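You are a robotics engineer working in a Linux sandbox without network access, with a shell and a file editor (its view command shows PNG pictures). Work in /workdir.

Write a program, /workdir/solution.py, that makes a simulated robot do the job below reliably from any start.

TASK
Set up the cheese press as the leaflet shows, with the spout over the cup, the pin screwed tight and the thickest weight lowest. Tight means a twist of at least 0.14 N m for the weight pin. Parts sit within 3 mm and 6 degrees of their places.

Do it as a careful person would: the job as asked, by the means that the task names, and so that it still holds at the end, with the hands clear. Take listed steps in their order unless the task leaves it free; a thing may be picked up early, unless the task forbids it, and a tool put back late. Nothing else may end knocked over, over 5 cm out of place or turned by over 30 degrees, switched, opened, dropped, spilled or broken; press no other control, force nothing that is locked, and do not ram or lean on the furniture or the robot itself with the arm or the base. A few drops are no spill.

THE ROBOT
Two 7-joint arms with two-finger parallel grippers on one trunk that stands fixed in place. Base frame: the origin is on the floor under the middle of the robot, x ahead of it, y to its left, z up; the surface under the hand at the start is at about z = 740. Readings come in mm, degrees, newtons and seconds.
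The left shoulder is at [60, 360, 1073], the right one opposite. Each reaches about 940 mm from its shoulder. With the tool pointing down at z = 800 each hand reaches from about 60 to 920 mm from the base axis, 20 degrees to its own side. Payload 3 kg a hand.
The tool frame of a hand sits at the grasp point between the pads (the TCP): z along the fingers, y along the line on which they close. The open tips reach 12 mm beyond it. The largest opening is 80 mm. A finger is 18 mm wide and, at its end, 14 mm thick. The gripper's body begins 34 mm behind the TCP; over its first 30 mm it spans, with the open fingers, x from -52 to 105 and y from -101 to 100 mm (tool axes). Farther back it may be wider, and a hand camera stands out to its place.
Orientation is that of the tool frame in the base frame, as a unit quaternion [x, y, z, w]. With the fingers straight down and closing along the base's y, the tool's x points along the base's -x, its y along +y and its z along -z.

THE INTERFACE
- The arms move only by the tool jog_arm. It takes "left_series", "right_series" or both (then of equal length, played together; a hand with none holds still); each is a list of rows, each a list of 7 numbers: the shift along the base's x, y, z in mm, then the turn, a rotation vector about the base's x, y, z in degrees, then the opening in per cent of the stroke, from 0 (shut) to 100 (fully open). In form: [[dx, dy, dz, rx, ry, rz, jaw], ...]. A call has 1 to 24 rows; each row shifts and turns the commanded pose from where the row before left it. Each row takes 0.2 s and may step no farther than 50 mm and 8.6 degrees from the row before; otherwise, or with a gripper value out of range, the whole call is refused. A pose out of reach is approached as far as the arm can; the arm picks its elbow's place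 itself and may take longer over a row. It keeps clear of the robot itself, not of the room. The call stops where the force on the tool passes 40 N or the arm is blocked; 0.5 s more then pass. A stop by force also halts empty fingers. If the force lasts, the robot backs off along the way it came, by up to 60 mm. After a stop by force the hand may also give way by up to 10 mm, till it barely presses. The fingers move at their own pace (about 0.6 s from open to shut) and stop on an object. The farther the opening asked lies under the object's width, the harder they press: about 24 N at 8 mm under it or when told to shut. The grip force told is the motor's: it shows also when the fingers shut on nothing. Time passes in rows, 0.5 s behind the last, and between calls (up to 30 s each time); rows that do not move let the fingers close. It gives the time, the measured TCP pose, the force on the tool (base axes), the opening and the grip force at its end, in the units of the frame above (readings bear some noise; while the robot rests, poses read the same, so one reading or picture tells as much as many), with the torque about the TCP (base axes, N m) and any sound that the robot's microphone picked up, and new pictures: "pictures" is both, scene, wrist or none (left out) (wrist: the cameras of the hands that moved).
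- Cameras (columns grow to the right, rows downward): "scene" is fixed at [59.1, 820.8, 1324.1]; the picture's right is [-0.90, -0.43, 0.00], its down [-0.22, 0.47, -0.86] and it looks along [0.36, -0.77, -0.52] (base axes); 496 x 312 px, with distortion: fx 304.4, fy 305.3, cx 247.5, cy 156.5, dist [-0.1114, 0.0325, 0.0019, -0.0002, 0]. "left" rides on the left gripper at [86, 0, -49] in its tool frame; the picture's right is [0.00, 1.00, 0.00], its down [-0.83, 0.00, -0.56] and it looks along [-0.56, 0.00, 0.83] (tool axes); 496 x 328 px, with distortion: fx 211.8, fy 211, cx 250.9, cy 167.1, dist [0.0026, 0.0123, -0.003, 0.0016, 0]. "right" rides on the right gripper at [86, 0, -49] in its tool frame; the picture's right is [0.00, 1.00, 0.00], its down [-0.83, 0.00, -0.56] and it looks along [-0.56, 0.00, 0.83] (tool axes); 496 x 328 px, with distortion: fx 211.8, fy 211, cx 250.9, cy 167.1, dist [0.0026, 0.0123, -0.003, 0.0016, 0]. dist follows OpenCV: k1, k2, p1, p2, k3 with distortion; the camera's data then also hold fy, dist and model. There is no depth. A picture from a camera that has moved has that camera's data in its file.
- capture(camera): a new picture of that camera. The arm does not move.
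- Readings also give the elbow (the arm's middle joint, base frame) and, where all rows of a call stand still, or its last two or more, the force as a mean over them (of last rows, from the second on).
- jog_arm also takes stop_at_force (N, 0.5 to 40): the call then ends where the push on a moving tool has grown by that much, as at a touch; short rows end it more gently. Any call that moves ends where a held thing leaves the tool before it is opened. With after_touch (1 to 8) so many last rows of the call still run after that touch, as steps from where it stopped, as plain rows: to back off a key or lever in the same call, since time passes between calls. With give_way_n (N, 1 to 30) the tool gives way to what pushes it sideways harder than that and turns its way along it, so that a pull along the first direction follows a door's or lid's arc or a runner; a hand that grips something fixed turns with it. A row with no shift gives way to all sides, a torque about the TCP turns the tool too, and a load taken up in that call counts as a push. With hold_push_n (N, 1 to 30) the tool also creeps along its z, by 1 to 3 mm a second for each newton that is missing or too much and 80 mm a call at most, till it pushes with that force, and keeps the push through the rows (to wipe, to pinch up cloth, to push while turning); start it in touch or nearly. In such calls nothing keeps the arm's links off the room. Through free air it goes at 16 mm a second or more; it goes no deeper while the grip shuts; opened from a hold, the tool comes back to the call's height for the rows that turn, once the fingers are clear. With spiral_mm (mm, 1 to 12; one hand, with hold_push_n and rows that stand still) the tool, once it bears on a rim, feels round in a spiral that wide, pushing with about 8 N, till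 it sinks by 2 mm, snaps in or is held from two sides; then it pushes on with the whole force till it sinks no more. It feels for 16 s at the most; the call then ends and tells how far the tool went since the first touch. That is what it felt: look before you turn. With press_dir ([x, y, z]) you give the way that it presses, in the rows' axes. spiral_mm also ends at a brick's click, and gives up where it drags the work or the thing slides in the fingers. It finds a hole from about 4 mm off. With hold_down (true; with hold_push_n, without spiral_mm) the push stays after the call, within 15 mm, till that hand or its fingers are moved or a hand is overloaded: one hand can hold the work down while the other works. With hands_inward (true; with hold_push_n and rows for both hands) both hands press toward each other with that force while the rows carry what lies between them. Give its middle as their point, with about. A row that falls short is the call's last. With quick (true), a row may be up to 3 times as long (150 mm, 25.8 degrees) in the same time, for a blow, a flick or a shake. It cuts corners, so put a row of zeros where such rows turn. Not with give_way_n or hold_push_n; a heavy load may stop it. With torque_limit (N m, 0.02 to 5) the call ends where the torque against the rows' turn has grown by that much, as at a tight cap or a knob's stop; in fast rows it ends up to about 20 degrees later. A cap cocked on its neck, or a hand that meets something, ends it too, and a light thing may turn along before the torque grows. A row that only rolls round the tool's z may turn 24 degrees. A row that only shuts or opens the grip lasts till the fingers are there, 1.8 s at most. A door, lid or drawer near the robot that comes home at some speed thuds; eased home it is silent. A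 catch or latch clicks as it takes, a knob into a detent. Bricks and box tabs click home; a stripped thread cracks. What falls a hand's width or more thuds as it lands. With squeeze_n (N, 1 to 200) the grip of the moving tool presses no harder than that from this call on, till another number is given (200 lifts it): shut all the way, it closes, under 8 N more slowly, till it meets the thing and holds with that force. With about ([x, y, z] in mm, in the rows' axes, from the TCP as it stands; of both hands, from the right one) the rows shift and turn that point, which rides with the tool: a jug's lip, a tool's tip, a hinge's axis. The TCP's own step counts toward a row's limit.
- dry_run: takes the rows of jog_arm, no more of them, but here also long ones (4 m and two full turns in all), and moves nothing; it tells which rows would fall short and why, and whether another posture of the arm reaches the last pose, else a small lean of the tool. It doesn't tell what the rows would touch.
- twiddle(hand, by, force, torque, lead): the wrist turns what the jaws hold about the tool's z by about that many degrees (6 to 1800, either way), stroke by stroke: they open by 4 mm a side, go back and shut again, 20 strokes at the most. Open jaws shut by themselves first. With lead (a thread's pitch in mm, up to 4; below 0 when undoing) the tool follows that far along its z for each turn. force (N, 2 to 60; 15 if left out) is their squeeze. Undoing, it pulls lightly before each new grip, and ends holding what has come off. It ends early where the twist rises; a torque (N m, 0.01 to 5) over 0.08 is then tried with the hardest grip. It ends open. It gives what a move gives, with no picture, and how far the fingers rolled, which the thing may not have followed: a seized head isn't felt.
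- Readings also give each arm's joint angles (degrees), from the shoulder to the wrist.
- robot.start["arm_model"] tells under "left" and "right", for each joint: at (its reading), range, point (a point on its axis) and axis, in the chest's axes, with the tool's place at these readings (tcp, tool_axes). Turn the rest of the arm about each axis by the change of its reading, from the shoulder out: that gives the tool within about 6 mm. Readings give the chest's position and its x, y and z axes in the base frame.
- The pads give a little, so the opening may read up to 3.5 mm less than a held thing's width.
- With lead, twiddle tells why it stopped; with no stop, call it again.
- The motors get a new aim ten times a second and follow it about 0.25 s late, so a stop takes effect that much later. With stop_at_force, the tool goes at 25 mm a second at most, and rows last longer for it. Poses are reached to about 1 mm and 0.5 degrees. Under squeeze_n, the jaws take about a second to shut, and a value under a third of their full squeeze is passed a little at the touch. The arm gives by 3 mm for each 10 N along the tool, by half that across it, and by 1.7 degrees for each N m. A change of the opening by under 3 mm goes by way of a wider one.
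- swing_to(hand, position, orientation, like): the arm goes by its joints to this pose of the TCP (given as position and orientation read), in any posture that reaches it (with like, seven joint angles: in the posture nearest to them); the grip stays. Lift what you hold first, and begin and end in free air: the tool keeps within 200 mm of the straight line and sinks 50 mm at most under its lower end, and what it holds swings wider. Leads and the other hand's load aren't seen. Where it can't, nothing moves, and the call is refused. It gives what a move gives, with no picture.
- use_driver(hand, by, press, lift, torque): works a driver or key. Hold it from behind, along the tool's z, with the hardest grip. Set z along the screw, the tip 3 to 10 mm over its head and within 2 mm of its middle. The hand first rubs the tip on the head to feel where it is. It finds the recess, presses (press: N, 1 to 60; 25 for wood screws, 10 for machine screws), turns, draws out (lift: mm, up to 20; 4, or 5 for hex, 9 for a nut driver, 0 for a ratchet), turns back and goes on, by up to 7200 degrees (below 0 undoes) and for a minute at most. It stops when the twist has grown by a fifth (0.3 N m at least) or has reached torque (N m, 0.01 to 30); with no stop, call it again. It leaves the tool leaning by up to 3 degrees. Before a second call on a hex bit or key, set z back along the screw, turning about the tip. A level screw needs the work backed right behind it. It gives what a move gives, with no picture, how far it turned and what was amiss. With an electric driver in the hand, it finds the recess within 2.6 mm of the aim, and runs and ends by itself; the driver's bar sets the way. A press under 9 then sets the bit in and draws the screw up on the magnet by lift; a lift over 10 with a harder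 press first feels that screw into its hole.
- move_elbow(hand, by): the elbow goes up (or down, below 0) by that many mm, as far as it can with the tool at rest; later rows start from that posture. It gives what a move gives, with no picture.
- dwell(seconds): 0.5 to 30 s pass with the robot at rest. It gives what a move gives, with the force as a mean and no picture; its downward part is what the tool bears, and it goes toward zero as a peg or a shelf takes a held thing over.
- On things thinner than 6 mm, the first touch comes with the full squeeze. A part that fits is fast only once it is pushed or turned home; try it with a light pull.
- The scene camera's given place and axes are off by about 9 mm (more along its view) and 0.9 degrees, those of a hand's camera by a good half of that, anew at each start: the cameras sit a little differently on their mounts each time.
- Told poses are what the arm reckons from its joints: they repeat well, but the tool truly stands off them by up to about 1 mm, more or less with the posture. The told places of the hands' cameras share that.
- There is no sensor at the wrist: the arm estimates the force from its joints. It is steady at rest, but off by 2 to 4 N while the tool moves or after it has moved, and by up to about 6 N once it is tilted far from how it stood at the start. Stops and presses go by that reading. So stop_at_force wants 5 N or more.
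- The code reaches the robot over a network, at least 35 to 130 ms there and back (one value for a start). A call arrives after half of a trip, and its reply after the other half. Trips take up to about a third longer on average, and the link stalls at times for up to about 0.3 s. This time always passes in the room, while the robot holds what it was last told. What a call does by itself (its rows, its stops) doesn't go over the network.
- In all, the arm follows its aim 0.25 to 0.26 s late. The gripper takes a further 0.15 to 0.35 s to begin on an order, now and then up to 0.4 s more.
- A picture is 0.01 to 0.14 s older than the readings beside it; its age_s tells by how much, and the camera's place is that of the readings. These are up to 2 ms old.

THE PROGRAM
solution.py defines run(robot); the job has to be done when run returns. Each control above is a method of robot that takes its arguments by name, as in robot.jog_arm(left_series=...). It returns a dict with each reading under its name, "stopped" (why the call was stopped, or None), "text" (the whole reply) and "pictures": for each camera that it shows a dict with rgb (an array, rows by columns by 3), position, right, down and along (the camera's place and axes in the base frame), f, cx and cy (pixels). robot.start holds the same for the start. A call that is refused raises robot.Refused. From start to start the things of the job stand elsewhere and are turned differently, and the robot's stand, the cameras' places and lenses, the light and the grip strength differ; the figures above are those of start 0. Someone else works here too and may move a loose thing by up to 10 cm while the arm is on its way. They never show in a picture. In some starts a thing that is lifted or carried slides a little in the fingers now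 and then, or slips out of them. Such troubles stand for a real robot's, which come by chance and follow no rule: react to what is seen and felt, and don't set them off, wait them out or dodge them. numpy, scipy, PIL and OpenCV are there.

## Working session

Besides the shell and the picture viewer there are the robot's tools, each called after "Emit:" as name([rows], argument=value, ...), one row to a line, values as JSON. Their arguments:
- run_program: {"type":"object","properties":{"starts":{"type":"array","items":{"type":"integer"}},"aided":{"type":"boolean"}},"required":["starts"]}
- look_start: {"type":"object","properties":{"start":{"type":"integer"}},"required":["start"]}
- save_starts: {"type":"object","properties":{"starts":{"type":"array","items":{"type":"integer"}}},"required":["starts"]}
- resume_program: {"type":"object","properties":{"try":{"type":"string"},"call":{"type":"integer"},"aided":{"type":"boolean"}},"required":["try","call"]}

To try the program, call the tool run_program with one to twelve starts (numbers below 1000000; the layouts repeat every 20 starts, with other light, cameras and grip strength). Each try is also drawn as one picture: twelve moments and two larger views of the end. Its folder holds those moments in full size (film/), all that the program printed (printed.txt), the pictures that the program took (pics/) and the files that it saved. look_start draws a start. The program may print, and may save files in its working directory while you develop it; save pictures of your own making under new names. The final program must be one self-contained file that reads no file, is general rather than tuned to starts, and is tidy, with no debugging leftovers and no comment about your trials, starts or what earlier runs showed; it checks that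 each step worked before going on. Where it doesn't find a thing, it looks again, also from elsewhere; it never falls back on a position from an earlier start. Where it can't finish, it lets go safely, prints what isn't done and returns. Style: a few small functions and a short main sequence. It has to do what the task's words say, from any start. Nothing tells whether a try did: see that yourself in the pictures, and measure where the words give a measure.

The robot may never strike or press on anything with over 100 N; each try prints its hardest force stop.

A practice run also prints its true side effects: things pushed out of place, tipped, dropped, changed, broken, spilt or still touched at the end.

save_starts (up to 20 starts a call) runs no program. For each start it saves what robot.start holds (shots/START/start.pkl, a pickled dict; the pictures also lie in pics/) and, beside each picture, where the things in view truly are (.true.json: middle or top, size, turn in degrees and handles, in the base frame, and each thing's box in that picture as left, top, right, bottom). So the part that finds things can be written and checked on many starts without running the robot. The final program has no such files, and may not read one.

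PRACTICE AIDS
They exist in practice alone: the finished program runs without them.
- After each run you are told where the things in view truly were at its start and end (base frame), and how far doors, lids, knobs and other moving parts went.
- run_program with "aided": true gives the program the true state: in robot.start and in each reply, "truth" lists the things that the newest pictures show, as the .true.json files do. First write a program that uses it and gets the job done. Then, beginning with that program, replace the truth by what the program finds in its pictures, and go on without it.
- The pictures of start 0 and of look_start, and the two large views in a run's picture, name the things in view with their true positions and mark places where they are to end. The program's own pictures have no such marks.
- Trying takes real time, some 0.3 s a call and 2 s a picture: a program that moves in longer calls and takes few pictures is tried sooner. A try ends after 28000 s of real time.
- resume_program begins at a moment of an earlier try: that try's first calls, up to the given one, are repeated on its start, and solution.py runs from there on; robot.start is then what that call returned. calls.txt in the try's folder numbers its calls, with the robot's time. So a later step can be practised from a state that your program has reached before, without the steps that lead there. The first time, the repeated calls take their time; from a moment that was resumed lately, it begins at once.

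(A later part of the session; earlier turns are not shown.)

Emit:
run_program(starts=[1,6,10,12,17,8], aided=true)

```text
start 1: the program ran to its end; ended at 917 s after 465 calls; force stops 0; side effects: none; picture: runs/014_start1/film.png
truly, at the start (base frame, mm): press base middle [573.0, -31.0, 767.0], turned -88.0 degrees; guide post middle [668.0, -196.0, 834.0], turned -91.0 degrees; guide post middle [666.0, -251.0, 834.0], turned -91.0 degrees; guide post middle [665.0, -306.0, 834.0], turned -91.0 degrees; guide post middle [664.0, -361.0, 834.0], turned -91.0 degrees; drip tray middle [467.0, 154.0, 758.0], turned 86.0 degrees; filled cheese mould middle [524.0, 410.0, 788.0], turned -156.0 degrees; mould follower middle [557.0, -208.0, 765.0], turned -91.0 degrees; pusher block middle [532.0, -452.0, 768.0], turned -67.0 degrees; press plate middle [647.0, 206.0, 780.0], turned -92.0 degrees; thick weight middle [467.0, -299.0, 763.0], turned -17.0 degrees; medium weight middle [402.0, -126.0, 754.0], turned -104.0 degrees; thin weight middle [373.0, -314.0, 754.0], turned 79.0 degrees; whey cup middle [441.0, -442.0, 769.0], turned -54.0 degrees; weight pin middle [701.0, -521.0, 752.0], turned -177.0 degrees; parts board middle [559.0, 254.0, 748.0], turned -92.0 degrees
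truly, at the end (base frame, mm): press base middle [573.0, -31.0, 767.0], turned -88.0 degrees; guide post middle [561.0, 44.0, 854.0], turned -98.0 degrees; guide post middle [563.0, -106.0, 854.0], turned -77.0 degrees; guide post middle [653.0, -105.0, 854.0], turned -100.0 degrees; guide post middle [651.0, 45.0, 854.0], turned -10.0 degrees; drip tray middle [588.0, -29.0, 800.0], turned -88.0 degrees; filled cheese mould middle [607.0, -27.0, 834.0], turned 142.0 degrees; pusher block middle [607.0, -26.0, 879.0], turned 34.0 degrees; press plate middle [607.0, -31.0, 922.0], turned -91.0 degrees; thick weight middle [607.0, -30.0, 928.0], turned 3.0 degrees; medium weight middle [607.0, -31.0, 952.0], turned -154.0 degrees; thin weight middle [607.0, -31.0, 967.0], turned 99.0 degrees; whey cup middle [503.0, -33.0, 765.0], turned -38.0 degrees; weight pin middle [607.0, -31.0, 962.0], turned -77.0 degrees
The press is set up.

start 6: the program ran to its end; ended at 884 s after 460 calls; force stops 0; side effects: none; picture: runs/014_start6/film.png
truly, at the start (base frame, mm): press base middle [470.0, -128.0, 767.0], turned -1.0 degrees; guide post middle [617.0, -302.0, 834.0], turned -90.0 degrees; guide post middle [617.0, -357.0, 834.0], turned -90.0 degrees; guide post middle [617.0, -412.0, 834.0], turned -90.0 degrees; guide post middle [617.0, -467.0, 834.0], turned -90.0 degrees; drip tray middle [419.0, 91.0, 758.0], turned -7.0 degrees; filled cheese mould middle [493.0, 310.0, 788.0], turned -179.0 degrees; mould follower middle [686.0, -648.0, 757.0], turned 131.0 degrees; pusher block middle [470.0, -284.0, 768.0], turned 86.0 degrees; press plate middle [598.0, 144.0, 780.0], turned -84.0 degrees; thick weight middle [345.0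, -499.0, 763.0], turned 95.0 degrees; medium weight middle [435.0, -401.0, 757.0], turned 61.0 degrees; thin weight middle [425.0, -648.0, 746.0], turned 107.0 degrees; whey cup middle [564.0, -387.0, 769.0], turned -107.0 degrees; weight pin middle [706.0, -425.0, 769.0], turned -138.0 degrees; parts board middle [492.0, -422.0, 754.0], turned -90.0 degrees
truly, at the end (base frame, mm): press base middle [470.0, -128.0, 767.0], turned -1.0 degrees; guide post middle [398.0, -46.0, 854.0], turned -80.0 degrees; guide post middle [548.0, -52.0, 854.0], turned -103.0 degrees; guide post middle [394.0, -136.0, 854.0], turned -13.0 degrees; guide post middle [544.0, -142.0, 854.0], turned -58.0 degrees; drip tray middle [469.0, -112.0, 800.0], turned -2.0 degrees; filled cheese mould middle [469.0, -94.0, 834.0], turned 151.0 degrees; mould follower middle [468.0, -94.0, 866.0], turned 155.0 degrees; pusher block middle [468.0, -94.0, 879.0], turned 41.0 degrees; press plate middle [470.0, -94.0, 922.0], turned 177.0 degrees; thick weight middle [470.0, -95.0, 928.0], turned 152.0 degrees; medium weight middle [471.0, -93.0, 952.0], turned 98.0 degrees; thin weight middle [471.0, -94.0, 967.0], turned -166.0 degrees; whey cup middle [468.0, -198.0, 765.0], turned -28.0 degrees; weight pin middle [471.0, -94.0, 962.0], turned -112.0 degrees; parts board middle [492.0, -422.0, 754.0], turned -90.0 degrees
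Not seen in place: tray

start 10: the program ran to its end; ended at 940 s after 476 calls; force stops 0; side effects: none; picture: runs/014_start10/film.png
truly, at the start (base frame, mm): press base middle [432.0, -31.0, 767.0], turned -177.0 degrees; guide post middle [617.0, -202.0, 834.0], turned -90.0 degrees; guide post middle [617.0, -257.0, 834.0], turned -90.0 degrees; guide post middle [617.0, -312.0, 834.0], turned -90.0 degrees; guide post middle [617.0, -367.0, 834.0], turned -90.0 degrees; drip tray middle [413.0, 186.0, 758.0], turned 14.0 degrees; filled cheese mould middle [347.0, 389.0, 788.0], turned 54.0 degrees; mould follower middle [694.0, -373.0, 761.0], turned -78.0 degrees; pusher block middle [481.0, -557.0, 760.0], turned -63.0 degrees; press plate middle [602.0, 301.0, 778.0], turned 81.0 degrees; thick weight middle [324.0, -443.0, 763.0], turned 159.0 degrees; medium weight middle [369.0, -236.0, 757.0], turned -4.0 degrees; thin weight middle [430.0, -360.0, 754.0], turned -172.0 degrees; whey cup middle [596.0, -452.0, 769.0], turned -95.0 degrees; weight pin middle [706.0, -489.0, 769.0], turned -96.0 degrees; parts board middle [492.0, 258.0, 748.0], turned -90.0 degrees
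truly, at the end (base frame, mm): press base middle [432.0, -31.0, 767.0], turned -177.0 degrees; guide post middle [507.0, -18.0, 854.0], turned -72.0 degrees; guide post middle [360.0, -114.0, 854.0], turned -76.0 degrees; guide post middle [510.0, -108.0, 854.0], turned -99.0 degrees; guide post middle [357.0, -24.0, 854.0], turned -41.0 degrees; drip tray middle [432.0, -47.0, 800.0], turned -177.0 degrees; filled cheese mould middle [432.0, -65.0, 834.0], turned -44.0 degrees; pusher block middle [431.0, -66.0, 879.0], turned -36.0 degrees; press plate middle [433.0, -66.0, 922.0], turned 2.0 degrees; thick weight middle [433.0, -67.0, 928.0], turned -149.0 degrees; medium weight middle [433.0, -67.0, 952.0], turned -28.0 degrees; thin weight middle [433.0, -65.0, 967.0], turned -135.0 degrees; whey cup middle [429.0, 38.0, 765.0], turned -37.0 degrees; weight pin middle [433.0, -66.0, 962.0], turned -49.0 degrees
The press is set up.

start 12: the program ran to its end; ended at 654 s after 358 calls; force stops 0; side effects: none; picture: runs/014_start12/film.png
truly, at the start (base frame, mm): press base middle [618.0, -32.0, 767.0], turned -90.0 degrees; guide post middle [717.0, -202.0, 834.0], turned -90.0 degrees; guide post middle [717.0, -257.0, 834.0], turned -90.0 degrees; guide post middle [717.0, -312.0, 834.0], turned -90.0 degrees; guide post middle [717.0, -367.0, 834.0], turned -90.0 degrees; drip tray middle [494.0, 143.0, 758.0], turned 88.0 degrees; filled cheese mould middle [488.0, 428.0, 786.0], turned 141.0 degrees; mould follower middle [630.0, -315.0, 765.0], turned -70.0 degrees; pusher block middle [694.0, -567.0, 760.0], turned 108.0 degrees; press plate middle [665.0, 200.0, 780.0], turned -91.0 degrees; thick weight middle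 [449.0, -464.0, 763.0], turned -109.0 degrees; medium weight middle [432.0, -126.0, 749.0], turned -34.0 degrees; thin weight middle [825.0, -327.0, 746.0], turned 122.0 degrees; whey cup middle [840.0, -429.0, 761.0], turned 168.0 degrees; weight pin middle [751.0, -116.0, 769.0], turned 67.0 degrees; parts board middle [592.0, -322.0, 754.0], turned -90.0 degrees
truly, at the end (base frame, mm): press base middle [617.0, -32.0, 767.0], turned -90.0 degrees; guide post middle [697.0, 43.0, 854.0], turned -95.0 degrees; guide post middle [697.0, -107.0, 854.0], turned -109.0 degrees; guide post middle [607.0, 42.0, 854.0], turned -95.0 degrees; guide post middle [607.0, -108.0, 854.0], turned -65.0 degrees; drip tray middle [634.0, -33.0, 800.0], turned -90.0 degrees; filled cheese mould middle [652.0, -33.0, 834.0], turned -31.0 degrees; press plate middle [652.0, -34.0, 922.0], turned -90.0 degrees; thick weight middle [449.0, -464.0, 763.0], turned -109.0 degrees; medium weight middle [432.0, -126.0, 749.0], turned -34.0 degrees; thin weight middle [825.0, -327.0, 746.0], turned 122.0 degrees; whey cup middle [547.0, -32.0, 765.0], turned 178.0 degrees; weight pin middle [751.0, -116.0, 769.0], turned 67.0 degrees
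pin: the pin is out of reach
pin: the pin is out of reach
pin: the pin is out of reach
pin: the pin is out of reach
pin: the pin is out of reach
pin: the pin is out of reach
Stopped: the pin could not be put in place. Not done: pin, thick weight, medium weight, thin weight

start 17: the program ran to its end; ended at 913 s after 450 calls; force stops 0; side effects: none; picture: runs/014_start17/film.png
truly, at the start (base frame, mm): press base middle [463.0, -82.0, 767.0], turned -90.0 degrees; guide post middle [567.0, -252.0, 834.0], turned -90.0 degrees; guide post middle [567.0, -307.0, 834.0], turned -90.0 degrees; guide post middle [567.0, -362.0, 834.0], turned -90.0 degrees; guide post middle [567.0, -417.0, 834.0], turned -90.0 degrees; drip tray middle [329.0, 178.0, 758.0], turned -102.0 degrees; filled cheese mould middle [305.0, 371.0, 788.0], turned -149.0 degrees; mould follower middle [679.0, -414.0, 757.0], turned -146.0 degrees; pusher block middle [514.0, -302.0, 768.0], turned 89.0 degrees; press plate middle [549.0, 172.0, 780.0], turned 85.0 degrees; thick weight middle [360.0, -504.0, 763.0], turned -49.0 degrees; medium weight middle [415.0, -285.0, 757.0], turned 153.0 degrees; thin weight middle [466.0, -466.0, 754.0], turned -55.0 degrees; whey cup middle [423.0, -607.0, 761.0], turned 53.0 degrees; weight pin middle [260.0, -510.0, 769.0], turned -81.0 degrees; leaflet middle [761.0, -61.0, 873.0], turned -89.0 degrees
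truly, at the end (base frame, mm): press base middle [463.0, -82.0, 767.0], turned -90.0 degrees; guide post middle [543.0, -7.0, 854.0], turned -101.0 degrees; guide post middle [541.0, -157.0, 854.0], turned -101.0 degrees; guide post middle [451.0, -156.0, 854.0], turned -56.0 degrees; guide post middle [453.0, -6.0, 854.0], turned -11.0 degrees; drip tray middle [480.0, -80.0, 800.0], turned -90.0 degrees; filled cheese mould middle [498.0, -79.0, 834.0], turned 179.0 degrees; press plate middle [497.0, -82.0, 922.0], turned 88.0 degrees; thick weight middle [496.0, -82.0, 928.0], turned 10.0 degrees; medium weight middle [498.0, -82.0, 952.0], turned 167.0 degrees; thin weight middle [497.0, -83.0, 967.0], turned -7.0 degrees; whey cup middle [393.0, -82.0, 765.0], turned 94.0 degrees; weight pin middle [497.0, -82.0, 962.0], turned -18.0 degrees; parts board middle [442.0, -372.0, 754.0], turned -90.0 degrees
Not seen in place: tray, mould

start 8: the program ran to its end; ended at 1060 s after 526 calls; force stops 0; side effects: none; picture: runs/014_start8/film.png
truly, at the start (base frame, mm): press base middle [670.0, 32.0, 767.0], turned -87.0 degrees; guide post middle [767.0, -152.0, 834.0], turned -90.0 degrees; guide post middle [767.0, -207.0, 834.0], turned -90.0 degrees; guide post middle [767.0, -262.0, 834.0], turned -90.0 degrees; guide post middle [767.0, -317.0, 834.0], turned -90.0 degrees; drip tray middle [538.0, 273.0, 758.0], turned 57.0 degrees; filled cheese mould middle [588.0, 485.0, 788.0], turned -62.0 degrees; mould follower middle [883.0, -322.0, 757.0], turned 124.0 degrees; pusher block middle [607.0, -144.0, 768.0], turned 75.0 degrees; press plate middle [724.0, 278.0, 780.0], turned -96.0 degrees; thick weight middle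 [459.0, -441.0, 760.0], turned 27.0 degrees; medium weight middle [497.0, 51.0, 749.0], turned 58.0 degrees; thin weight middle [738.0, -478.0, 746.0], turned -1.0 degrees; whey cup middle [828.0, -496.0, 761.0], turned 27.0 degrees; weight pin middle [626.0, -482.0, 752.0], turned -180.0 degrees; parts board middle [642.0, -272.0, 754.0], turned -90.0 degrees
truly, at the end (base frame, mm): press base middle [670.0, 32.0, 767.0], turned -87.0 degrees; guide post middle [747.0, 111.0, 854.0], turned -98.0 degrees; guide post middle [752.0, -39.0, 854.0], turned -99.0 degrees; guide post middle [657.0, 108.0, 854.0], turned -98.0 degrees; guide post middle [662.0, -42.0, 854.0], turned -76.0 degrees; drip tray middle [687.0, 34.0, 800.0], turned -87.0 degrees; filled cheese mould middle [706.0, 36.0, 834.0], turned -142.0 degrees; pusher block middle [707.0, 37.0, 879.0], turned 145.0 degrees; press plate middle [704.0, 35.0, 922.0], turned -90.0 degrees; thick weight middle [704.0, 34.0, 928.0], turned 22.0 degrees; medium weight middle [705.0, 35.0, 952.0], turned 69.0 degrees; thin weight middle [704.0, 35.0, 967.0], turned 114.0 degrees; whey cup middle [600.0, 29.0, 765.0], turned 42.0 degrees; weight pin middle [704.0, 34.0, 962.0], turned 51.0 degrees
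follower: the follower does not sit in its place
follower: the fingers missed it
Not seen in place: tray, mould
```

```bash
cd /workdir/runs && for r in 014_start1 014_start17; do echo == $r; grep calibrated $r/log.txt; awk '/STEP tray/,/STEP plate/' $r/log.txt | cut -c1-190; done
```

```text
== 014_start1
[32 54s 89r] calibrated right 5 [2.4 4.7 1.6] [-0.44, -0.28, -0.21] [607.4 -31.1 739.4] h1.6 t0.0
[43 77s 122r] calibrated left 4 [  0.7   4.1 -11.9] [0.1, -0.46, -0.36] [607.6 -30.1 739.8] h1.6 t0.0
[190 310s 791r] STEP tray (robot calls took 573r)
[190 310s 794r]  plan tray direct left pitch 0
[194 322s 817r]   #49 confirm tray True [449.4 155.4 749.4] h176.5 t0.0 d [-0.6  0.4  2.5] 0.83 1502 err=[0.4 0.3 0.9] tilt 0 yaw 0.5
[198 327s 825r]   #50 confirm tray True [449.7 155.9 749.4] h176.4 t0.1 d [ 0.3  0.5 -0. ] 0.76 1860 err=[0.7 0.8 0.8] tilt 0 yaw 0.4
[202 334s 838r]   took tray 2.7
[206 343s 861r]   #51 inhand tray d [-0.3  2.3  0.3] [-0.3  0.  -1. ] 0.69 1590 err=[ 1.  -0.8  0.9] tilt 0 yaw -0.1
[206 343s 861r]   #51 confirm base True [607.9 -30.4 740.1] h1.5 t0.1 d [ 0.1 -0.2  0.5] 0.88 1599 err=[ 0.6 -0.4  0.1] tilt 0 yaw -0.5
[210 349s 878r]   #52 inhand tray d [-0.1  0.1 -0.2] [ 0.  -0.1  0.1] 0.68 1598 err=[ 0.5 -1.   0.5] tilt 0 yaw -0.8
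[210 349s 878r]   #52 confirm base True [607.8 -30.5 739.4] h1.7 t0.1 d [-0.1 -0.1 -0.7] 0.80 1225 err=[ 0.6 -0.6 -0.6] tilt 0 yaw -0.3
[213 353s 889r]   #53 inhand tray d [ 0.1  0.  -0.1] [-0. -0. -0.] 0.65 1581 err=[ 1.  -0.7  0.7] tilt 0 yaw -0.3
[213 353s 889r]   #53 confirm base True [607.9 -30.6 739. ] h1.8 t0.1 d [ 0.1 -0.1 -0.4] 0.80 1302 err=[ 0.6 -0.7 -1.1] tilt 0 yaw -0.2
[216 357s 899r]    jog_arm {'stop_at_force': 6} STOP stopped in row 7 (left hand): the force on the tool changed by as much as was asked; the commanded pose now lies on the row's line, as fa
[216 357s 899r]   inserted True off [0.7 0.2 2.4] F [1.1, 0.5, 1.8]
[220 363s 909r]   #54 confirm tray True [607.8 -28.7 791.6] h2.5 t0.0 d [-0.7  1.7  0.3] 0.71 1387 err=[0.8 0.5 1.1] tilt 0 yaw 0.5
[220 363s 909r]  placed tray [0.  2.  2.6] h0.7 t0.1 True
[220 363s 909r] STEP mould (robot calls took 687r)
[220 363s 910r]  plan mould direct left pitch 0
[223 370s 921r]   #55 confirm mould True [525.  410.4 748.5] h-0.0 t0.1 d [0.2 0.3 1.1] 0.88 1040 err=[1.  0.4 0.5] tilt 0
[226 373s 927r]   #56 confirm mould True [524.9 410.3 748.5] h-0.0 t0.1 d [-0.1 -0.1  0. ] 0.92 1168 err=[1.  0.3 0.5] tilt 0
[230 379s 937r]   took mould 5.1
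[233 385s 951r]   #57 inhand mould d [-0.2  1.3  0.4] [-0.1  0.1 -0.8] 0.89 1194 err=[ 1.3 -0.7  0.3] tilt 0
[233 385s 951r]   #57 confirm tray True [607.5 -28.1 792.1] h2.9 t0.0 d [-0.3  0.6  0.5] 0.78 757 err=[0.5 1.  1.6] tilt 0 yaw 0.9
[237 391s 965r]   #58 inhand mould d [ 0.3  0.  -0.2] [ 0.  -0.1 -0.4] 0.90 1193 err=[ 1.4 -0.4 -0.2] tilt 0
[237 391s 966r]   #58 confirm tray True [607.7 -26.9 791.8] h3.6 t0.0 d [ 0.2  1.1 -0.4] 0.70 902 err=[0.7 1.9 1.3] tilt 0 yaw 1.6
[240 394s 976r]   #59 inhand mould d [ 0.2 -0.   0.1] [-0.   0.1 -0.2] 0.89 1191 err=[ 1.2 -0.8  0. ] tilt 0
[240 394s 976r]   #59 confirm tray True [607.8 -27.  791.6] h3.7 t0.0 d [ 0.1 -0.  -0.2] 0.60 1089 err=[0.8 1.9 1.1] tilt 0 yaw 1.7
[244 399s 987r]   inserted True off [-0.2 -0.4 -0.7] F [1.9, -1.4, -1.9]
[248 405s 997r]   #60 confirm mould True [607.5 -27.1 794.3] h-61.6 t0.1 d [ 0.1 -0.1 -0. ] 0.87 934 err=[ 1.5 -1.1  0.3] tilt 0
[248 405s 997r]  placed mould [-0.3 -0.1 -0.7] h-65.3 t0.1 True
[248 405s 997r] STEP follower (robot calls took 774r)
[248 405s 998r]  plan follower direct right pitch 0
[253 419s 1018r]   #61 confirm follower True [ 557.6 -208.4  747.2] h-0.0 t0.0 d [ 0.1  0.9 -0.2] 0.90 437 err=[ 0.6 -0.4 -0.8] tilt 0
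[257 424s 1025r]   #62 confirm follower True [ 557.5 -208.7  747.2] h-0.0 t0.0 d [-0.1 -0.3  0. ] 0.85 649 err=[ 0.5 -0.7 -0.8] tilt 0
[261 430s 1036r]   took follower 23.1
[264 435s 1050r]   #63 inhand follower d [ 0.2  0.3 -0.3] [-0.3 -0.   0. ] 0.82 682 err=[ 0.6 -0.9 -0.2] tilt 0
[264 435s 1050r]   #63 confirm mould True [606.8 -27.4 793.9] h-61.6 t0.1 d [-0.7 -0.3 -0.5] 0.81 533 err=[ 0.9 -1.4 -0.1] tilt 0
[268 440s 1063r]   #64 inhand follower d [-0.2  0.6  0.3] [-0.1  0.7 -0. ] 0.88 690 err=[-0.1 -1.5 -0.4] tilt 0
[268 440s 1063r]   #64 confirm mould True [606.6 -27.7 793.6] h-61.6 t0.0 d [-0.2 -0.3 -0.3] 0.80 568 err=[ 0.7 -1.7 -0.4] tilt 0
[272 446s 1078r]   inserted True off [ 0.1  0.6 -0.4] F [-0.8, -0.2, 4.1]
[276 451s 1087r]   #65 confirm follower True [606.9 -28.1 848.5] h58.6 t0.0 d [ 0.2 -0.9  0.3] 0.75 401 err=[-0.1 -2.1 -0.5] tilt 0
[276 451s 1087r]  placed follower [ 0.5 -0.  -0.1] h120.1 t0.0 True
[276 451s 1087r] STEP pusher (robot calls took 862r)
[276 451s 1087r]  plan pusher direct right pitch 0
[279 457s 1095r]   #66 confirm pusher True [ 532.5 -452.2  747. ] h-0.0 t0.0 d [0.5 0.8 0.3] 0.83 396 err=[ 0.5 -0.2 -1. ] tilt 0
[282 460s 1101r]   #67 confirm pusher True [ 532.5 -452.1  747.1] h-0.0 t0.0 d [-0.   0.1  0.1] 0.89 518 err=[ 0.4 -0.1 -0.9] tilt 0
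[286 466s 1113r]   took pusher 44.9
[289 472s 1128r]   #68 inhand pusher d [ 0.1  0.3 -0.4] [-0.4  0.1 -0. ] 0.66 466 err=[ 0.5 -0.9 -0.4] tilt 1
[289 472s 1128r]   #68 confirm follower True [607.3 -28.  848.4] h58.6 t0.0 d [ 0.4  0.1 -0. ] 0.75 328 err=[ 0.3 -2.  -0.6] tilt 0
[293 477s 1139r]   #69 inhand pusher d [ 0.2 -0.2 -0.1] [ 0.2  0.  -0. ] 0.79 460 err=[-0.1 -1.1 -1. ] tilt 1
[293 477s 1139r]   #69 confirm follower True [607.2 -27.8 847.9] h58.6 t0.0 d [-0.2  0.3 -0.5] 0.68 177 err=[ 0.2 -1.8 -1.1] tilt 0
[297 483s 1151r]    jog_arm {'stop_at_force': 6} STOP stopped in row 7 (right hand): the force on the tool changed by as much as was asked; the commanded pose now lies on the row's line, as 
[297 483s 1151r]   inserted True off [-0.6 -0.1  0.7] F [0.5, 1.1, 1.4]
[301 488s 1159r]   #70 confirm pusher True [606.9 -28.1 858.5] h98.8 t0.0 d [ 0.1 -0.3 -0.1] 0.86 522 err=[ 0.9 -1.1 -0.5] tilt 0
[301 488s 1159r]  placed pusher [-0.4  0.1  0.6] h40.2 t0.0 True
[301 488s 1159r] STEP plate (robot calls took 933r)
== 014_start17
[32 58s 92r] calibrated right 5 [ 1.7 -6.3  3.1] [-0.74, -0.25, -0.22] [498.1 -80.9 740.2] h0.4 t0.0
[46 87s 134r] calibrated left 5 [-2.5  6.  11.9] [0.31, 0.11, 0.21] [496.4 -81.  740.1] h0.4 t0.0
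[176 312s 766r] STEP tray (robot calls took 549r)
[176 312s 768r]  plan tray direct left pitch 10
[180 323s 784r]   #46 confirm tray True [345.5 174.5 750. ] h-11.9 t0.1 d [-0.3 -0.8  1.3] 0.84 1885 err=[-1.1  0.2  1.5] tilt 0 yaw 0.1
[184 329s 793r]   #47 confirm tray True [345.5 174.5 750.3] h-12.0 t0.3 d [-0.  -0.   0.4] 0.76 2171 err=[-1.1  0.2  1.8] tilt 0 yaw 0.0
[188 335s 805r]   took tray 3.9
[191 340s 819r]   #48 inhand tray d [-1.4  0.9  0.4] [-1.2 -0.4  0.6] 0.87 1439 err=[-1.8 -0.8  1.1] tilt 1 yaw -0.3
[191 340s 819r]   #48 confirm base True [496.6 -81.  741.3] h0.4 t0.0 d [-1.1  0.2  1. ] 0.90 1620 err=[-0.7  0.8  1.4] tilt 0 yaw 0.4
[195 347s 837r]   #49 inhand tray d [ 0.6 -0.2  0.5] [-0.1 -0.  -0.1] 0.78 1449 err=[-0.5 -0.   1.8] tilt 0 yaw -0.1
[195 347s 837r]   #49 confirm base True [496.5 -81.2 741.2] h0.3 t0.1 d [-0.1 -0.2 -0.2] 0.72 1646 err=[-0.7  0.6  1.2] tilt 0 yaw 0.3
[198 350s 847r]   #50 inhand tray d [ 0.2  0.2 -0.2] [ 0.   0.1 -0.1] 0.77 1451 err=[-1.6 -0.6  0.8] tilt 0 yaw -0.1
[198 350s 847r]   #50 confirm base True [496.4 -81.2 741.1] h0.2 t0.3 d [-0.1 -0.1 -0.1] 0.71 1567 err=[-0.7  0.6  1.2] tilt 0 yaw 0.2
[201 355s 855r]   inserted True off [ 0.2 -0.2  0.8] F [-2.3, -0.6, 1.2]
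[205 360s 865r]   #51 confirm tray True [497.4 -80.9 792. ] h0.6 t0.1 d [0.5 0.6 0.1] 0.83 2199 err=[-0.6 -0.1  1.5] tilt 0 yaw -0.4
[205 360s 865r]  placed tray [0.7 0.5 0.9] h0.4 t0.3 True
[205 360s 865r] STEP mould (robot calls took 645r)
[205 360s 866r]  plan mould direct left pitch 20
[208 368s 879r]   #52 confirm mould True [305.2 372.2 748.9] h-0.0 t0.1 d [-7.   7.4  4.6] 0.92 1051 err=[0.2 1.1 0.9] tilt 0
[208 368s 879r]   approach again
[208 368s 880r]  plan mould direct left pitch 20
[211 372s 887r]   #53 confirm mould True [305.2 372.1 749.3] h-0.0 t0.1 d [ 0.  -0.   0.3] 0.93 963 err=[0.2 1.1 1.3] tilt 0
[214 375s 893r]   #54 confirm mould True [305.5 372.3 749. ] h-0.0 t0.2 d [ 0.3  0.1 -0.3] 0.94 1284 err=[0.5 1.1 1. ] tilt 0
[218 381s 904r]   took mould 4.5
[221 387s 920r]   #55 inhand mould d [0.8 0.7 0.3] [-0.1  0.2  0.1] 0.78 1268 err=[-0.3  0.2  1. ] tilt 0
[221 387s 920r]   #55 confirm tray True [497.2 -78.3 792.2] h1.8 t0.1 d [-0.1  2.5  0.2] 0.82 514 err=[-0.7  2.1  1.6] tilt 0 yaw 0.8
[225 394s 935r]   #56 inhand mould d [0.8 0.5 0.6] [ 0.4  0.1 -0.6] 0.79 1293 err=[-0.7  0.3  1.2] tilt 0
[225 394s 935r]   #56 confirm tray True [497.3 -78.1 791.4] h2.5 t0.1 d [ 0.1  0.2 -0.8] 0.82 714 err=[-0.7  2.1  0.9] tilt 0 yaw 1.5
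[228 398s 943r]   #57 inhand mould d [1.6 0.1 0.2] [ 0.4 -0.  -1.8] 0.81 1299 err=[-0.3  0.2  0.7] tilt 1
[228 398s 943r]   #57 confirm tray True [497.5 -78.3 790. ] h2.7 t0.1 d [ 0.2 -0.2 -1.4] 0.77 937 err=[-0.5  1.8 -0.5] tilt 0 yaw 1.7
[232 403s 954r]    jog_arm {'stop_at_force': 6} STOP stopped in row 3 (left hand): the force on the tool changed by as much as was asked; the commanded pose now lies on the row's line, as fa
[232 403s 954r]   inserted True off [-0.1  0.1  1.5] F [-2.3, 0.0, -4.0]
[236 409s 964r]   #58 confirm mould True [497.3 -78.6 795. ] h-27.3 t0.1 d [ 0.1 -0.5 -0.1] 0.90 1019 err=[-0.7  0.3  1. ] tilt 0
[236 409s 964r]  placed mould [-0.3 -0.3  1.5] h-30.0 t0.0 True
[236 409s 964r] STEP follower (robot calls took 741r)
[236 409s 965r]  plan follower direct right pitch 0
[241 421s 984r]   #59 confirm follower True [ 679.3 -413.1  739.7] h-0.0 t0.0 d [-0.3  0.1 -1.3] 0.96 466 err=[ 0.3  0.9 -0.3] tilt 0
[244 425s 991r]   #60 confirm follower True [ 679.4 -413.2  739.9] h-0.0 t0.0 d [ 0.1 -0.   0.2] 0.90 609 err=[ 0.4  0.8 -0.1] tilt 0
[247 429s 998r]   #61 confirm follower True [ 679.6 -413.1  739.8] h-0.0 t0.1 d [ 0.1  0.  -0.1] 0.84 747 err=[ 0.6  0.9 -0.2] tilt 0
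[251 435s 1007r]   took follower 23.4
[254 441s 1021r]   #62 inhand follower d [-0.2  0.3 -0.1] [-0. -0.  0.] 0.73 685 err=[0.3 0.1 0.2] tilt 0
[254 441s 1021r]   #62 confirm mould True [498.1 -78.2 794.3] h-27.3 t0.0 d [ 0.8  0.4 -0.6] 0.90 701 err=[0.1 0.7 0.3] tilt 0
[258 447s 1034r]   #63 inhand follower d [ 0.2 -0.  -0.1] [-0.   0.1  0. ] 0.81 680 err=[-0.  -0.1 -0.2] tilt 0
[258 447s 1034r]   #63 confirm mould True [497.9 -78.8 794.3] h-27.3 t0.1 d [-0.1 -0.6 -0.1] 0.85 747 err=[-0.1  0.1  0.3] tilt 0
[262 453s 1049r]    jog_arm {'stop_at_force': 6} STOP stopped in row 8 (right hand): the force on the tool changed by as much as was asked; the commanded pose now lies on the row's line, as 
[262 453s 1049r]   inserted True off [ 0.3  0.5 -0.2] F [0.9, 1.7, 0.6]
[266 459s 1059r]   #64 confirm follower True [498.1 -79.  849.3] h92.9 t0.0 d [ 0.  -0.7  0.2] 0.74 389 err=[ 0.1 -0.   0.3] tilt 0
[266 459s 1059r]  placed follower [ 0.3  0.  -0. ] h120.1 t0.1 True
[266 459s 1059r] STEP pusher (robot calls took 834r)
[266 459s 1059r]  plan pusher direct right pitch 0
[269 465s 1068r]   #65 confirm pusher True [ 513.9 -301.2  749. ] h-0.0 t0.0 d [-0.2 -0.2  0.2] 0.87 394 err=[-0.1  0.8  1. ] tilt 0
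[272 468s 1074r]   #66 confirm pusher True [ 514.2 -301.2  748.2] h-0.0 t0.0 d [ 0.2  0.1 -0.8] 0.88 491 err=[0.2 0.8 0.2] tilt 0
[275 472s 1080r]   #67 confirm pusher True [ 513.9 -301.3  748.4] h-0.0 t0.0 d [-0.3 -0.1  0.2] 0.89 584 err=[-0.1  0.7  0.4] tilt 0
[279 479s 1092r]   took pusher 45.0
[282 484s 1106r]   #68 inhand pusher d [-0.1 -0.3  0.1] [ 0.2 -0.6  0. ] 0.64 401 err=[0.1 0.3 0.3] tilt 0
[282 484s 1106r]   #68 confirm follower True [498.1 -78.9 849.2] h92.9 t0.0 d [-0.   0.1 -0.1] 0.71 348 err=[0.1 0.  0.2] tilt 0
[285 488s 1116r]   #69 inhand pusher d [-0.2  0.  -0.5] [-0.4  0.2  0. ] 0.76 396 err=[-0.3  0.1 -0. ] tilt 1
[285 488s 1116r]   #69 confirm follower True [497.9 -79.3 849.4] h92.9 t0.0 d [-0.2 -0.4  0.3] 0.71 170 err=[-0.1 -0.3  0.4] tilt 0
[289 494s 1131r]    jog_arm {'stop_at_force': 6} STOP stopped in row 7 (right hand): the force on the tool changed by as much as was asked; the commanded pose now lies on the row's line, as 
[289 494s 1131r]   inserted True off [-0.3  0.7  0.2] F [1.1, 0.7, 1.8]
[293 500s 1141r]   #70 confirm pusher True [498.  -80.1 860.8] h82.8 t0.1 d [ 0.6 -1.5  1.1] 0.85 519 err=[-0.  -0.1  1.8] tilt 0
[293 500s 1141r]  placed pusher [-0.8 -0.   1.3] h-10.1 t0.0 True
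[293 500s 1141r] STEP plate (robot calls took 915r)
```

```bash
cd /workdir/runs && for r in 014_start6 014_start17 014_start8; do echo == $r; tail -16 $r/log.txt | cut -c1-150 | grep -vE "post|cup"; done; echo; awk '/STEP follower/,/STEP pusher/' 014_start8/log.txt | cut -c1-200
```

```text
== 014_start6
[457 876s 1810r]   #104 confirm tray True [467.6 -91.6 790.8] h89.9 t0.1 d [-0.5  1.2 -0.2] 0.67 149 err=[-1.4  2.4  0.3] tilt 0 yaw 1.9
[457 876s 1810r]   #104 confirm mould True [468.8 -93.1 794.9] h-29.9 t0.2 d [0. 0. 0.] 0.00 0 err=[-0.   0.9  0.9] tilt 0
[457 876s 1810r]   #104 confirm follower True [468.3 -92.9 849.8] h25.4 t0.2 d [0. 0. 0.] 0.00 0 err=[0.3 1.1 0.8] tilt 0
[457 876s 1810r]   #104 confirm pusher True [468.4 -92.6 859.2] h-44.6 t0.1 d [0. 0. 0.] 0.00 0 err=[0.4 1.4 0.2] tilt 0
[457 876s 1810r]   #104 confirm plate True [470.5 -93.5 899.7] h-93.4 t0.3 d [ 0.2 -0.   0. ] 0.82 918 err=[0.6 0.6 0.7] tilt 0 yaw -0.4
[457 876s 1810r]   #104 confirm pin True [470.3 -93.6 933.8] h-93.5 t0.2 d [-0.  -0.4  1.2] 0.76 114 err=[-0.6  0.4  0.8] tilt 0
[457 876s 1810r]   #104 confirm thick weight True [470.3 -94.4 914.2] h56.5 t0.0 d [-0.3  0.1  1.2] 0.85 146 err=[0.3 0.6 1.2] tilt 0
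[457 876s 1810r]   #104 confirm medium weight True [470.5 -93.6 943.6] h36.6 t0.0 d [-0.3 -0.8  0.3] 0.83 161 err=[-0.5 -0.6  0.6] tilt 0
[457 876s 1811r]   #104 confirm thin weight True [470.4 -93.6 961.7] h86.6 t0.0 d [ 0.   0.3 -0.3] 0.83 330 err=[-0.6  0.4  0.7] tilt 0
[457 876s 1811r] PRINT Not seen in place: tray
[460 884s 1820r] END (robot calls took 1607r)
== 014_start17
[447 905s 1957r]   #105 confirm tray True [495.2 -78.1 789.7] h1.9 t0.1 d [-2.3  1.3 -0.3] 0.28 7 err=[-2.8  1.3 -0.8] tilt 0 yaw 1.9
[447 905s 1957r]   #105 confirm mould True [497.9 -80.  794.3] h-27.0 t0.1 d [0. 0. 0.] 0.00 0 err=[-0.1 -1.   0.3] tilt 0
[447 905s 1957r]   #105 confirm follower True [498.  -80.5 849.4] h93.1 t0.0 d [0. 0. 0.] 0.00 0 err=[-0.  -1.5  0.4] tilt 0
[447 905s 1957r]   #105 confirm pusher True [498.  -81.3 860.7] h83.0 t0.0 d [0. 0. 0.] 0.00 0 err=[ 0.  -2.3  1.7] tilt 0
[447 905s 1957r]   #105 confirm plate True [497.2 -81.4 899.1] h-1.8 t0.2 d [ 0.1 -0.   0.3] 0.91 899 err=[0.1 0.6 0.1] tilt 0 yaw 0.2
[447 905s 1957r]   #105 confirm pin True [496.9 -81.5 932.8] h-1.8 t0.2 d [ 0.3 -0.1  1. ] 0.77 115 err=[-0.2  0.4 -0.2] tilt 0
[447 905s 1957r]   #105 confirm thick weight True [496.5 -81.6 913.5] h58.4 t0.0 d [ 0.5 -0.3  0.7] 0.86 140 err=[0.6 0.4 0.5] tilt 0
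[447 905s 1957r]   #105 confirm medium weight True [497.4 -81.7 942.7] h13.6 t0.1 d [ 0.  -0.5 -0.4] 0.85 162 err=[-0.6  0.3 -0.3] tilt 0
[447 905s 1957r]   #105 confirm thin weight True [497.1 -82.2 961.1] h48.4 t0.1 d [ 0.4 -0.4 -0.3] 0.88 332 err=[0.1 0.8 0.1] tilt 0
[447 905s 1957r] PRINT Not seen in place: tray, mould
[450 913s 1968r] END (robot calls took 1735r)
== 014_start8
[523 1052s 2092r]   #120 confirm tray True [707.6  39.3 791.1] h5.3 t0.0 d [ 2.8  1.1 -0.7] 0.37 11 err=[2.7 3.6 0.6] tilt 0 yaw 2.3
[523 1052s 2092r]   #120 confirm mould True [705.8  36.4 794.8] h-79.9 t0.0 d [0. 0. 0.] 0.00 0 err=[-0.2  0.3  0.8] tilt 0
[523 1052s 2092r]   #120 confirm follower True [704.5  37.2 853. ] h-5.1 t0.1 d [0. 0. 0.] 0.00 0 err=[-2.5  1.1  4. ] tilt 0
[523 1052s 2092r]   #120 confirm pusher True [704.8  36.4 859. ] h69.6 t0.1 d [0. 0. 0.] 0.00 0 err=[-2.2 -0.6  0. ] tilt 0
[523 1052s 2092r]   #120 confirm plate True [704.9  35.1 899. ] h0.3 t0.1 d [ 1.1 -0.1  2.3] 0.95 934 err=[0.9 0.1 0. ] tilt 0 yaw 0.3
[523 1052s 2092r]   #120 confirm pin True [705.   35.2 933.2] h0.0 t0.1 d [1.  0.5 0.9] 0.81 112 err=[1.  1.1 0.2] tilt 0
[523 1052s 2092r]   #120 confirm thick weight True [705.1  34.8 912.7] h-5.0 t0.0 d [ 1.2 -0.3  1.8] 0.80 107 err=[ 1.1  0.8 -0.3] tilt 0
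[523 1052s 2092r]   #120 confirm medium weight True [705.3  35.1 943.4] h10.2 t0.0 d [-0.  -0.4 -0.2] 0.84 154 err=[0.3 0.1 0.4] tilt 0
[523 1052s 2092r]   #120 confirm thin weight True [704.9  35.7 961.2] h115.3 t0.1 d [1.4 0.1 1.8] 0.90 325 err=[0.9 0.7 0.2] tilt 0
[523 1052s 2092r] PRINT Not seen in place: tray, mould
[526 1060s 2099r] END (robot calls took 1860r)

[235 404s 922r] STEP follower (robot calls took 709r)
[235 404s 923r]  plan follower direct right pitch 10
[241 419s 944r]   #57 confirm follower True [ 882.7 -320.6  737.3] h-0.0 t0.0 d [ 0.5  1.9 -2.4] 0.89 549 err=[-0.3  1.4 -2.7] tilt 0
[245 424s 952r]   #58 confirm follower True [ 882.6 -320.5  738.2] h0.0 t0.1 d [-0.   0.   0.9] 0.84 702 err=[-0.3  1.5 -1.8] tilt 0
[249 430s 961r]   took follower 23.0
[252 436s 974r]   #59 inhand follower d [ 0.3  0.4 -0.8] [ 0.1 -0.1 -0. ] 0.69 620 err=[-1.1 -0.4 -1.9] tilt 0
[252 436s 974r]   #59 confirm mould True [703.9  36.4 792.6] h-79.7 t0.0 d [-1.7 -1.1 -2.2] 0.86 768 err=[-1.1 -0.6 -1.4] tilt 0
[256 442s 984r]   #60 inhand follower d [-0.1 -0.1 -0.1] [ 0.  -0.1 -0. ] 0.73 627 err=[-0.9  0.  -1.2] tilt 0
[256 442s 984r]   #60 confirm mould True [703.9  36.2 792.3] h-79.7 t0.1 d [ 0.1 -0.1 -0.3] 0.87 587 err=[-1.  -0.7 -1.7] tilt 0
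[260 448s 997r]   inserted True off [-0.7 -0.1 -0.2] F [-0.2, -0.3, 1.6]
[264 453s 1006r]   #61 confirm follower False [703.3  36.4 847.1] h85.4 t0.1 d [0. 0. 0.] 0.70 357 err=[-1.7  0.3 -1.9] tilt 0
[264 453s 1006r]  placed follower [-0.1 -0.6 -0.2] h165.1 t0.2 True
[264 453s 1006r] PRINT follower: the follower does not sit in its place
[273 474s 1036r]   search follower 3 True [704.8  37.3 866.2] h85.5 t4.9 0.74 936 err=[-0.9  2.6 17.2] tilt 0
[273 474s 1038r]  plan follower direct left pitch 0
[275 477s 1043r]   #65 confirm follower True [705.9  38.1 869.5] h85.4 t5.1 d [1.  0.7 3.3] 0.79 459 err=[ 0.5  3.6 20.4] tilt 0
[279 483s 1051r]   #66 confirm follower True [705.7  39.8 869.1] h85.3 t0.1 d [-0.2  1.7 -0.4] 0.71 605 err=[ 0.7  3.8 20.1] tilt 0
[283 489s 1061r] PRINT follower: the fingers missed it
[291 502s 1082r]   search follower 3 True [706.   36.8 851.7] h0.0 t0.0 0.85 693 err=[1.  0.8 2.7] tilt 0
[291 502s 1083r]  plan follower direct left pitch 0
[293 506s 1089r]   #70 confirm follower True [705.6  37.3 851.6] h-0.0 t0.0 d [-0.4  0.6 -0.1] 0.68 321 err=[0.6 1.3 2.6] tilt 0
[296 509s 1095r]   #71 confirm follower True [705.8  36.4 850.3] h-0.0 t0.0 d [ 0.3 -0.9 -1.3] 0.77 386 err=[0.8 0.4 1.3] tilt 0
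[299 513s 1100r]   #72 confirm follower True [705.9  37.7 851.2] h-0.0 t0.1 d [0.1 1.2 1. ] 0.67 437 err=[0.9 1.7 2.2] tilt 0
[303 519s 1109r]   took follower 23.4
[306 521s 1114r]   #73 inhand follower d [-1.9  0.8  1.8] [-0.2  0.5 -0. ] 0.84 633 err=[0.7 0.2 0.2] tilt 0
[306 521s 1114r]   #73 confirm mould True [706.9  35.7 794.4] h-79.7 t0.1 d [ 3.  -0.5  2.1] 0.86 517 err=[ 0.9 -0.2  0.4] tilt 0
[309 525s 1121r]   #74 inhand follower d [-0.1  0.  -0.1] [ 0.   0.3 -0. ] 0.86 639 err=[ 1.3 -0.1  0.5] tilt 1
[309 525s 1121r]   #74 confirm mould True [707.  36. 795.] h-79.7 t0.0 d [0.1 0.3 0.7] 0.91 638 err=[ 1. -0.  1.] tilt 0
[313 531s 1131r]   inserted True off [-0.1 -0.4 -0.4] F [1.1, 0.6, 0.9]
[317 536s 1139r]   #75 confirm follower True [706.9  37.  850.7] h-5.0 t0.0 d [0.  1.2 1.1] 0.66 376 err=[0.9 1.  1.7] tilt 0
[317 536s 1139r]  placed follower [-1.   0.   0.7] h74.7 t0.0 True
[317 536s 1139r] STEP pusher (robot calls took 920r)
```

```bash
cd /workdir/runs && for r in 014_start1 014_start8; do echo == $r;  awk '/STEP pin/,/STEP thick/' $r/log.txt | cut -c1-250; done
```

```text
== 014_start1
[331 538s 1247r] STEP pin (robot calls took 1020r)
[344 560s 1277r]   #82 confirm pin True [ 698.8 -493.5  751.9] h92.5 t90.3 d [-0.3 -0.1 -0.2] 0.87 185 err=[-1.  -1.5 -0.2] tilt 90
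[344 560s 1287r]  plan pin direct right pitch 42
[347 580s 1317r]   #83 confirm pin True [ 699.4 -494.1  751.8] h92.6 t90.3 d [ 0.7 -0.6 -0.1] 0.85 187 err=[-0.3 -2.  -0.3] tilt 90
[350 583s 1324r]   #84 confirm pin True [ 699.4 -493.8  751.5] h92.6 t90.2 d [-0.   0.3 -0.3] 0.88 270 err=[-0.3 -1.8 -0.6] tilt 90
[354 589s 1334r]   took pin 23.1
[358 597s 1352r]   #85 inhand pin d [ 0.6 -0.2  0.3] [ 0.2 -0.2 -0. ] 0.86 245 err=[ 0.9 -1.2 -0.1] tilt 0
[358 597s 1352r]   #85 confirm plate True [606.4 -31.2 898.8] h-178.9 t0.2 d [-0.4 -0.6 -0.1] 0.80 780 err=[ 0.5 -0.3 -0.2] tilt 0 yaw -0.9
[361 600s 1359r]   #86 inhand pin d [ 0.2  0.7 -0.1] [-0.1 -0.4  0. ] 0.73 236 err=[ 1.  -1.7 -0.3] tilt 1
[361 600s 1359r]   #86 confirm plate True [606.3 -31.2 898.7] h-178.8 t0.3 d [-0.1 -0.  -0.1] 0.80 932 err=[ 0.4 -0.3 -0.3] tilt 0 yaw -0.8
[364 604s 1368r]   inserted True off [ 0.2 -0.6  1.6] F [-0.7, 0.1, 2.5]
[368 609s 1379r]   #87 confirm pin True [606.8 -32.2 940.7] h-113.9 t0.0 d [ 0.2 -0.1  0.4] 0.84 344 err=[ 0.8 -1.2  0.7] tilt 0
[368 609s 1379r]  placed pin [-0.4  0.7  2. ] h64.9 t0.3 True
[370 612s 1384r]   #88 confirm plate True [606.5 -31.4 898.4] h-178.4 t0.3 d [ 0.2 -0.2 -0.3] 0.92 1173 err=[ 0.5 -0.5 -0.6] tilt 0 yaw -0.4
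[373 616s 1389r]   #89 confirm plate True [606.6 -31.6 898.5] h-178.4 t0.2 d [ 0.1 -0.2  0. ] 0.91 1359 err=[ 0.6 -0.7 -0.5] tilt 0 yaw -0.4
[376 683s 1543r]    twiddle {'hand': 'right', 'by': 1800, 'force': 20, 'torque': 0.3, 'lead': 1.25} STOP None [605.4, -31.7, 978.1] F [0.3, -0.5, 1.4] T [0.24, 0.04, -0.12] gap 37.4 fingers rolled: 990.0 | strokes: 7
[377 745s 1676r]    twiddle {'hand': 'right', 'by': 1800, 'force': 20, 'torque': 0.3, 'lead': 1.25} STOP None [606.0, -31.7, 974.5] F [0.0, -0.7, 2.0] T [0.23, 0.03, -0.14] gap 37.4 fingers rolled: 910.0 | strokes: 6
[378 783s 1768r]    twiddle {'hand': 'right', 'by': 1800, 'force': 20, 'torque': 0.3, 'lead': 1.25} STOP the twist at the wrist rose to the torque asked for [607.1, -31.5, 973.4] F [-0.7, 0.3, -0.9] T [-0.03, -0.11, -0.16] gap 37.1 fingers rolled: 28
[380 786s 1774r]   #90 confirm plate True [607.4 -31.6 897.9] h179.2 t0.2 d [ 0.8  0.  -0.6] 0.77 1473 err=[ 0.4 -0.7 -1.1] tilt 0 yaw 0.2
[380 786s 1774r]   #90 confirm pin True [608.2 -31.5 931.1] h179.2 t0.0 d [0.8 0.2 0.3] 0.82 266 err=[ 1.2 -0.5 -1.9] tilt 0
[380 786s 1774r] STEP thick weight (robot calls took 1535r)
== 014_start8
[375 635s 1311r] STEP pin (robot calls took 1089r)
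[388 657s 1345r]   #92 confirm pin True [ 625.  -452.6  751.4] h90.2 t90.0 d [-0.6 56.5 -0.2] 0.77 181 err=[-0.9  0.4 -0.6] tilt 90
[388 657s 1355r]  plan pin direct right pitch 42
[391 677s 1383r]   #93 confirm pin True [ 625.8 -452.8  751.4] h90.3 t90.0 d [ 0.9 -0.2 -0. ] 0.84 176 err=[-0.   0.2 -0.6] tilt 90
[394 681s 1388r]   #94 confirm pin True [ 625.8 -452.6  751.2] h90.3 t90.1 d [-0.1  0.2 -0.2] 0.86 252 err=[-0.1  0.4 -0.9] tilt 90
[398 688s 1400r]   took pin 23.0
[402 696s 1419r]   #95 inhand pin d [-0.1  0.7  0.9] [-0.1 -0.9  0. ] 0.74 211 err=[-0.8  0.7 -1.6] tilt 0
[402 696s 1419r]   #95 confirm plate True [702.6  34.1 897. ] h2.6 t0.2 d [-2.  -0.5 -2.2] 0.79 826 err=[-1.3  0.1 -2. ] tilt 0 yaw -0.4
[405 699s 1425r]   #96 inhand pin d [ 0.3  0.1 -0.2] [ 0.7 -0.1 -0. ] 0.87 211 err=[-0.6  0.6 -2.3] tilt 1
[405 699s 1425r]   #96 confirm plate True [703.1  34.1 896.8] h3.0 t0.3 d [ 0.5 -0.  -0.1] 0.75 1063 err=[-0.8  0.1 -2.2] tilt 0 yaw -0.0
[408 703s 1433r]   inserted True off [ 0.1 -0.1  2.1] F [-0.7, -0.2, 2.7]
[412 709s 1443r]   #97 confirm pin True [702.6  33.4 938.8] h-116.8 t0.0 d [-0.7 -0.4 -0.1] 0.87 307 err=[-0.4  0.4 -1.2] tilt 0
[412 709s 1443r]  placed pin [-0.7 -0.5  2. ] h-119.8 t0.2 True
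[417 722s 1460r]   #98 confirm plate True [704.   33.9 899.1] h2.7 t0.2 d [ 0.8 -0.2  2.3] 0.96 1184 err=[1.  0.8 0.1] tilt 0 yaw -0.3
[420 725s 1465r]   #99 confirm plate True [704.   34.1 899.4] h2.8 t0.2 d [0.  0.2 0.3] 0.92 1343 err=[1.  1.  0.4] tilt 0 yaw -0.2
[423 792s 1603r]    twiddle {'hand': 'left', 'by': 1800, 'force': 20, 'torque': 0.3, 'lead': 1.25} STOP None [703.9, 34.1, 980.7] F [-0.7, -2.2, -1.4] T [0.42, 0.18, -0.12] gap 37.4 fingers rolled: 1110.0 | strokes: 7
[424 852s 1742r]    twiddle {'hand': 'left', 'by': 1800, 'force': 20, 'torque': 0.3, 'lead': 1.25} STOP None [703.2, 34.5, 977.3] F [-1.0, -0.6, -1.7] T [0.37, -0.04, -0.11] gap 37.4 fingers rolled: 900.0 | strokes: 6
[425 877s 1803r]    twiddle {'hand': 'left', 'by': 1800, 'force': 20, 'torque': 0.3, 'lead': 1.25} STOP the twist at the wrist rose to the torque asked for [702.6, 34.7, 977.5] F [-1.0, 0.4, -1.4] T [0.11, 0.04, -0.16] gap 37.4 fingers rolled: 142.0 
[427 879s 1808r]   #100 confirm plate True [704.   34.7 899.3] h0.0 t0.1 d [-0.   0.7 -0.2] 0.85 1410 err=[-0.  -0.3  0.3] tilt 0 yaw 0.0
[427 879s 1808r]   #100 confirm pin True [703.8  34.7 933.3] h0.0 t0.0 d [-0.2  0.1  1. ] 0.86 255 err=[-0.2 -0.3  0.3] tilt 0
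[427 879s 1808r] STEP thick weight (robot calls took 1574r)
```

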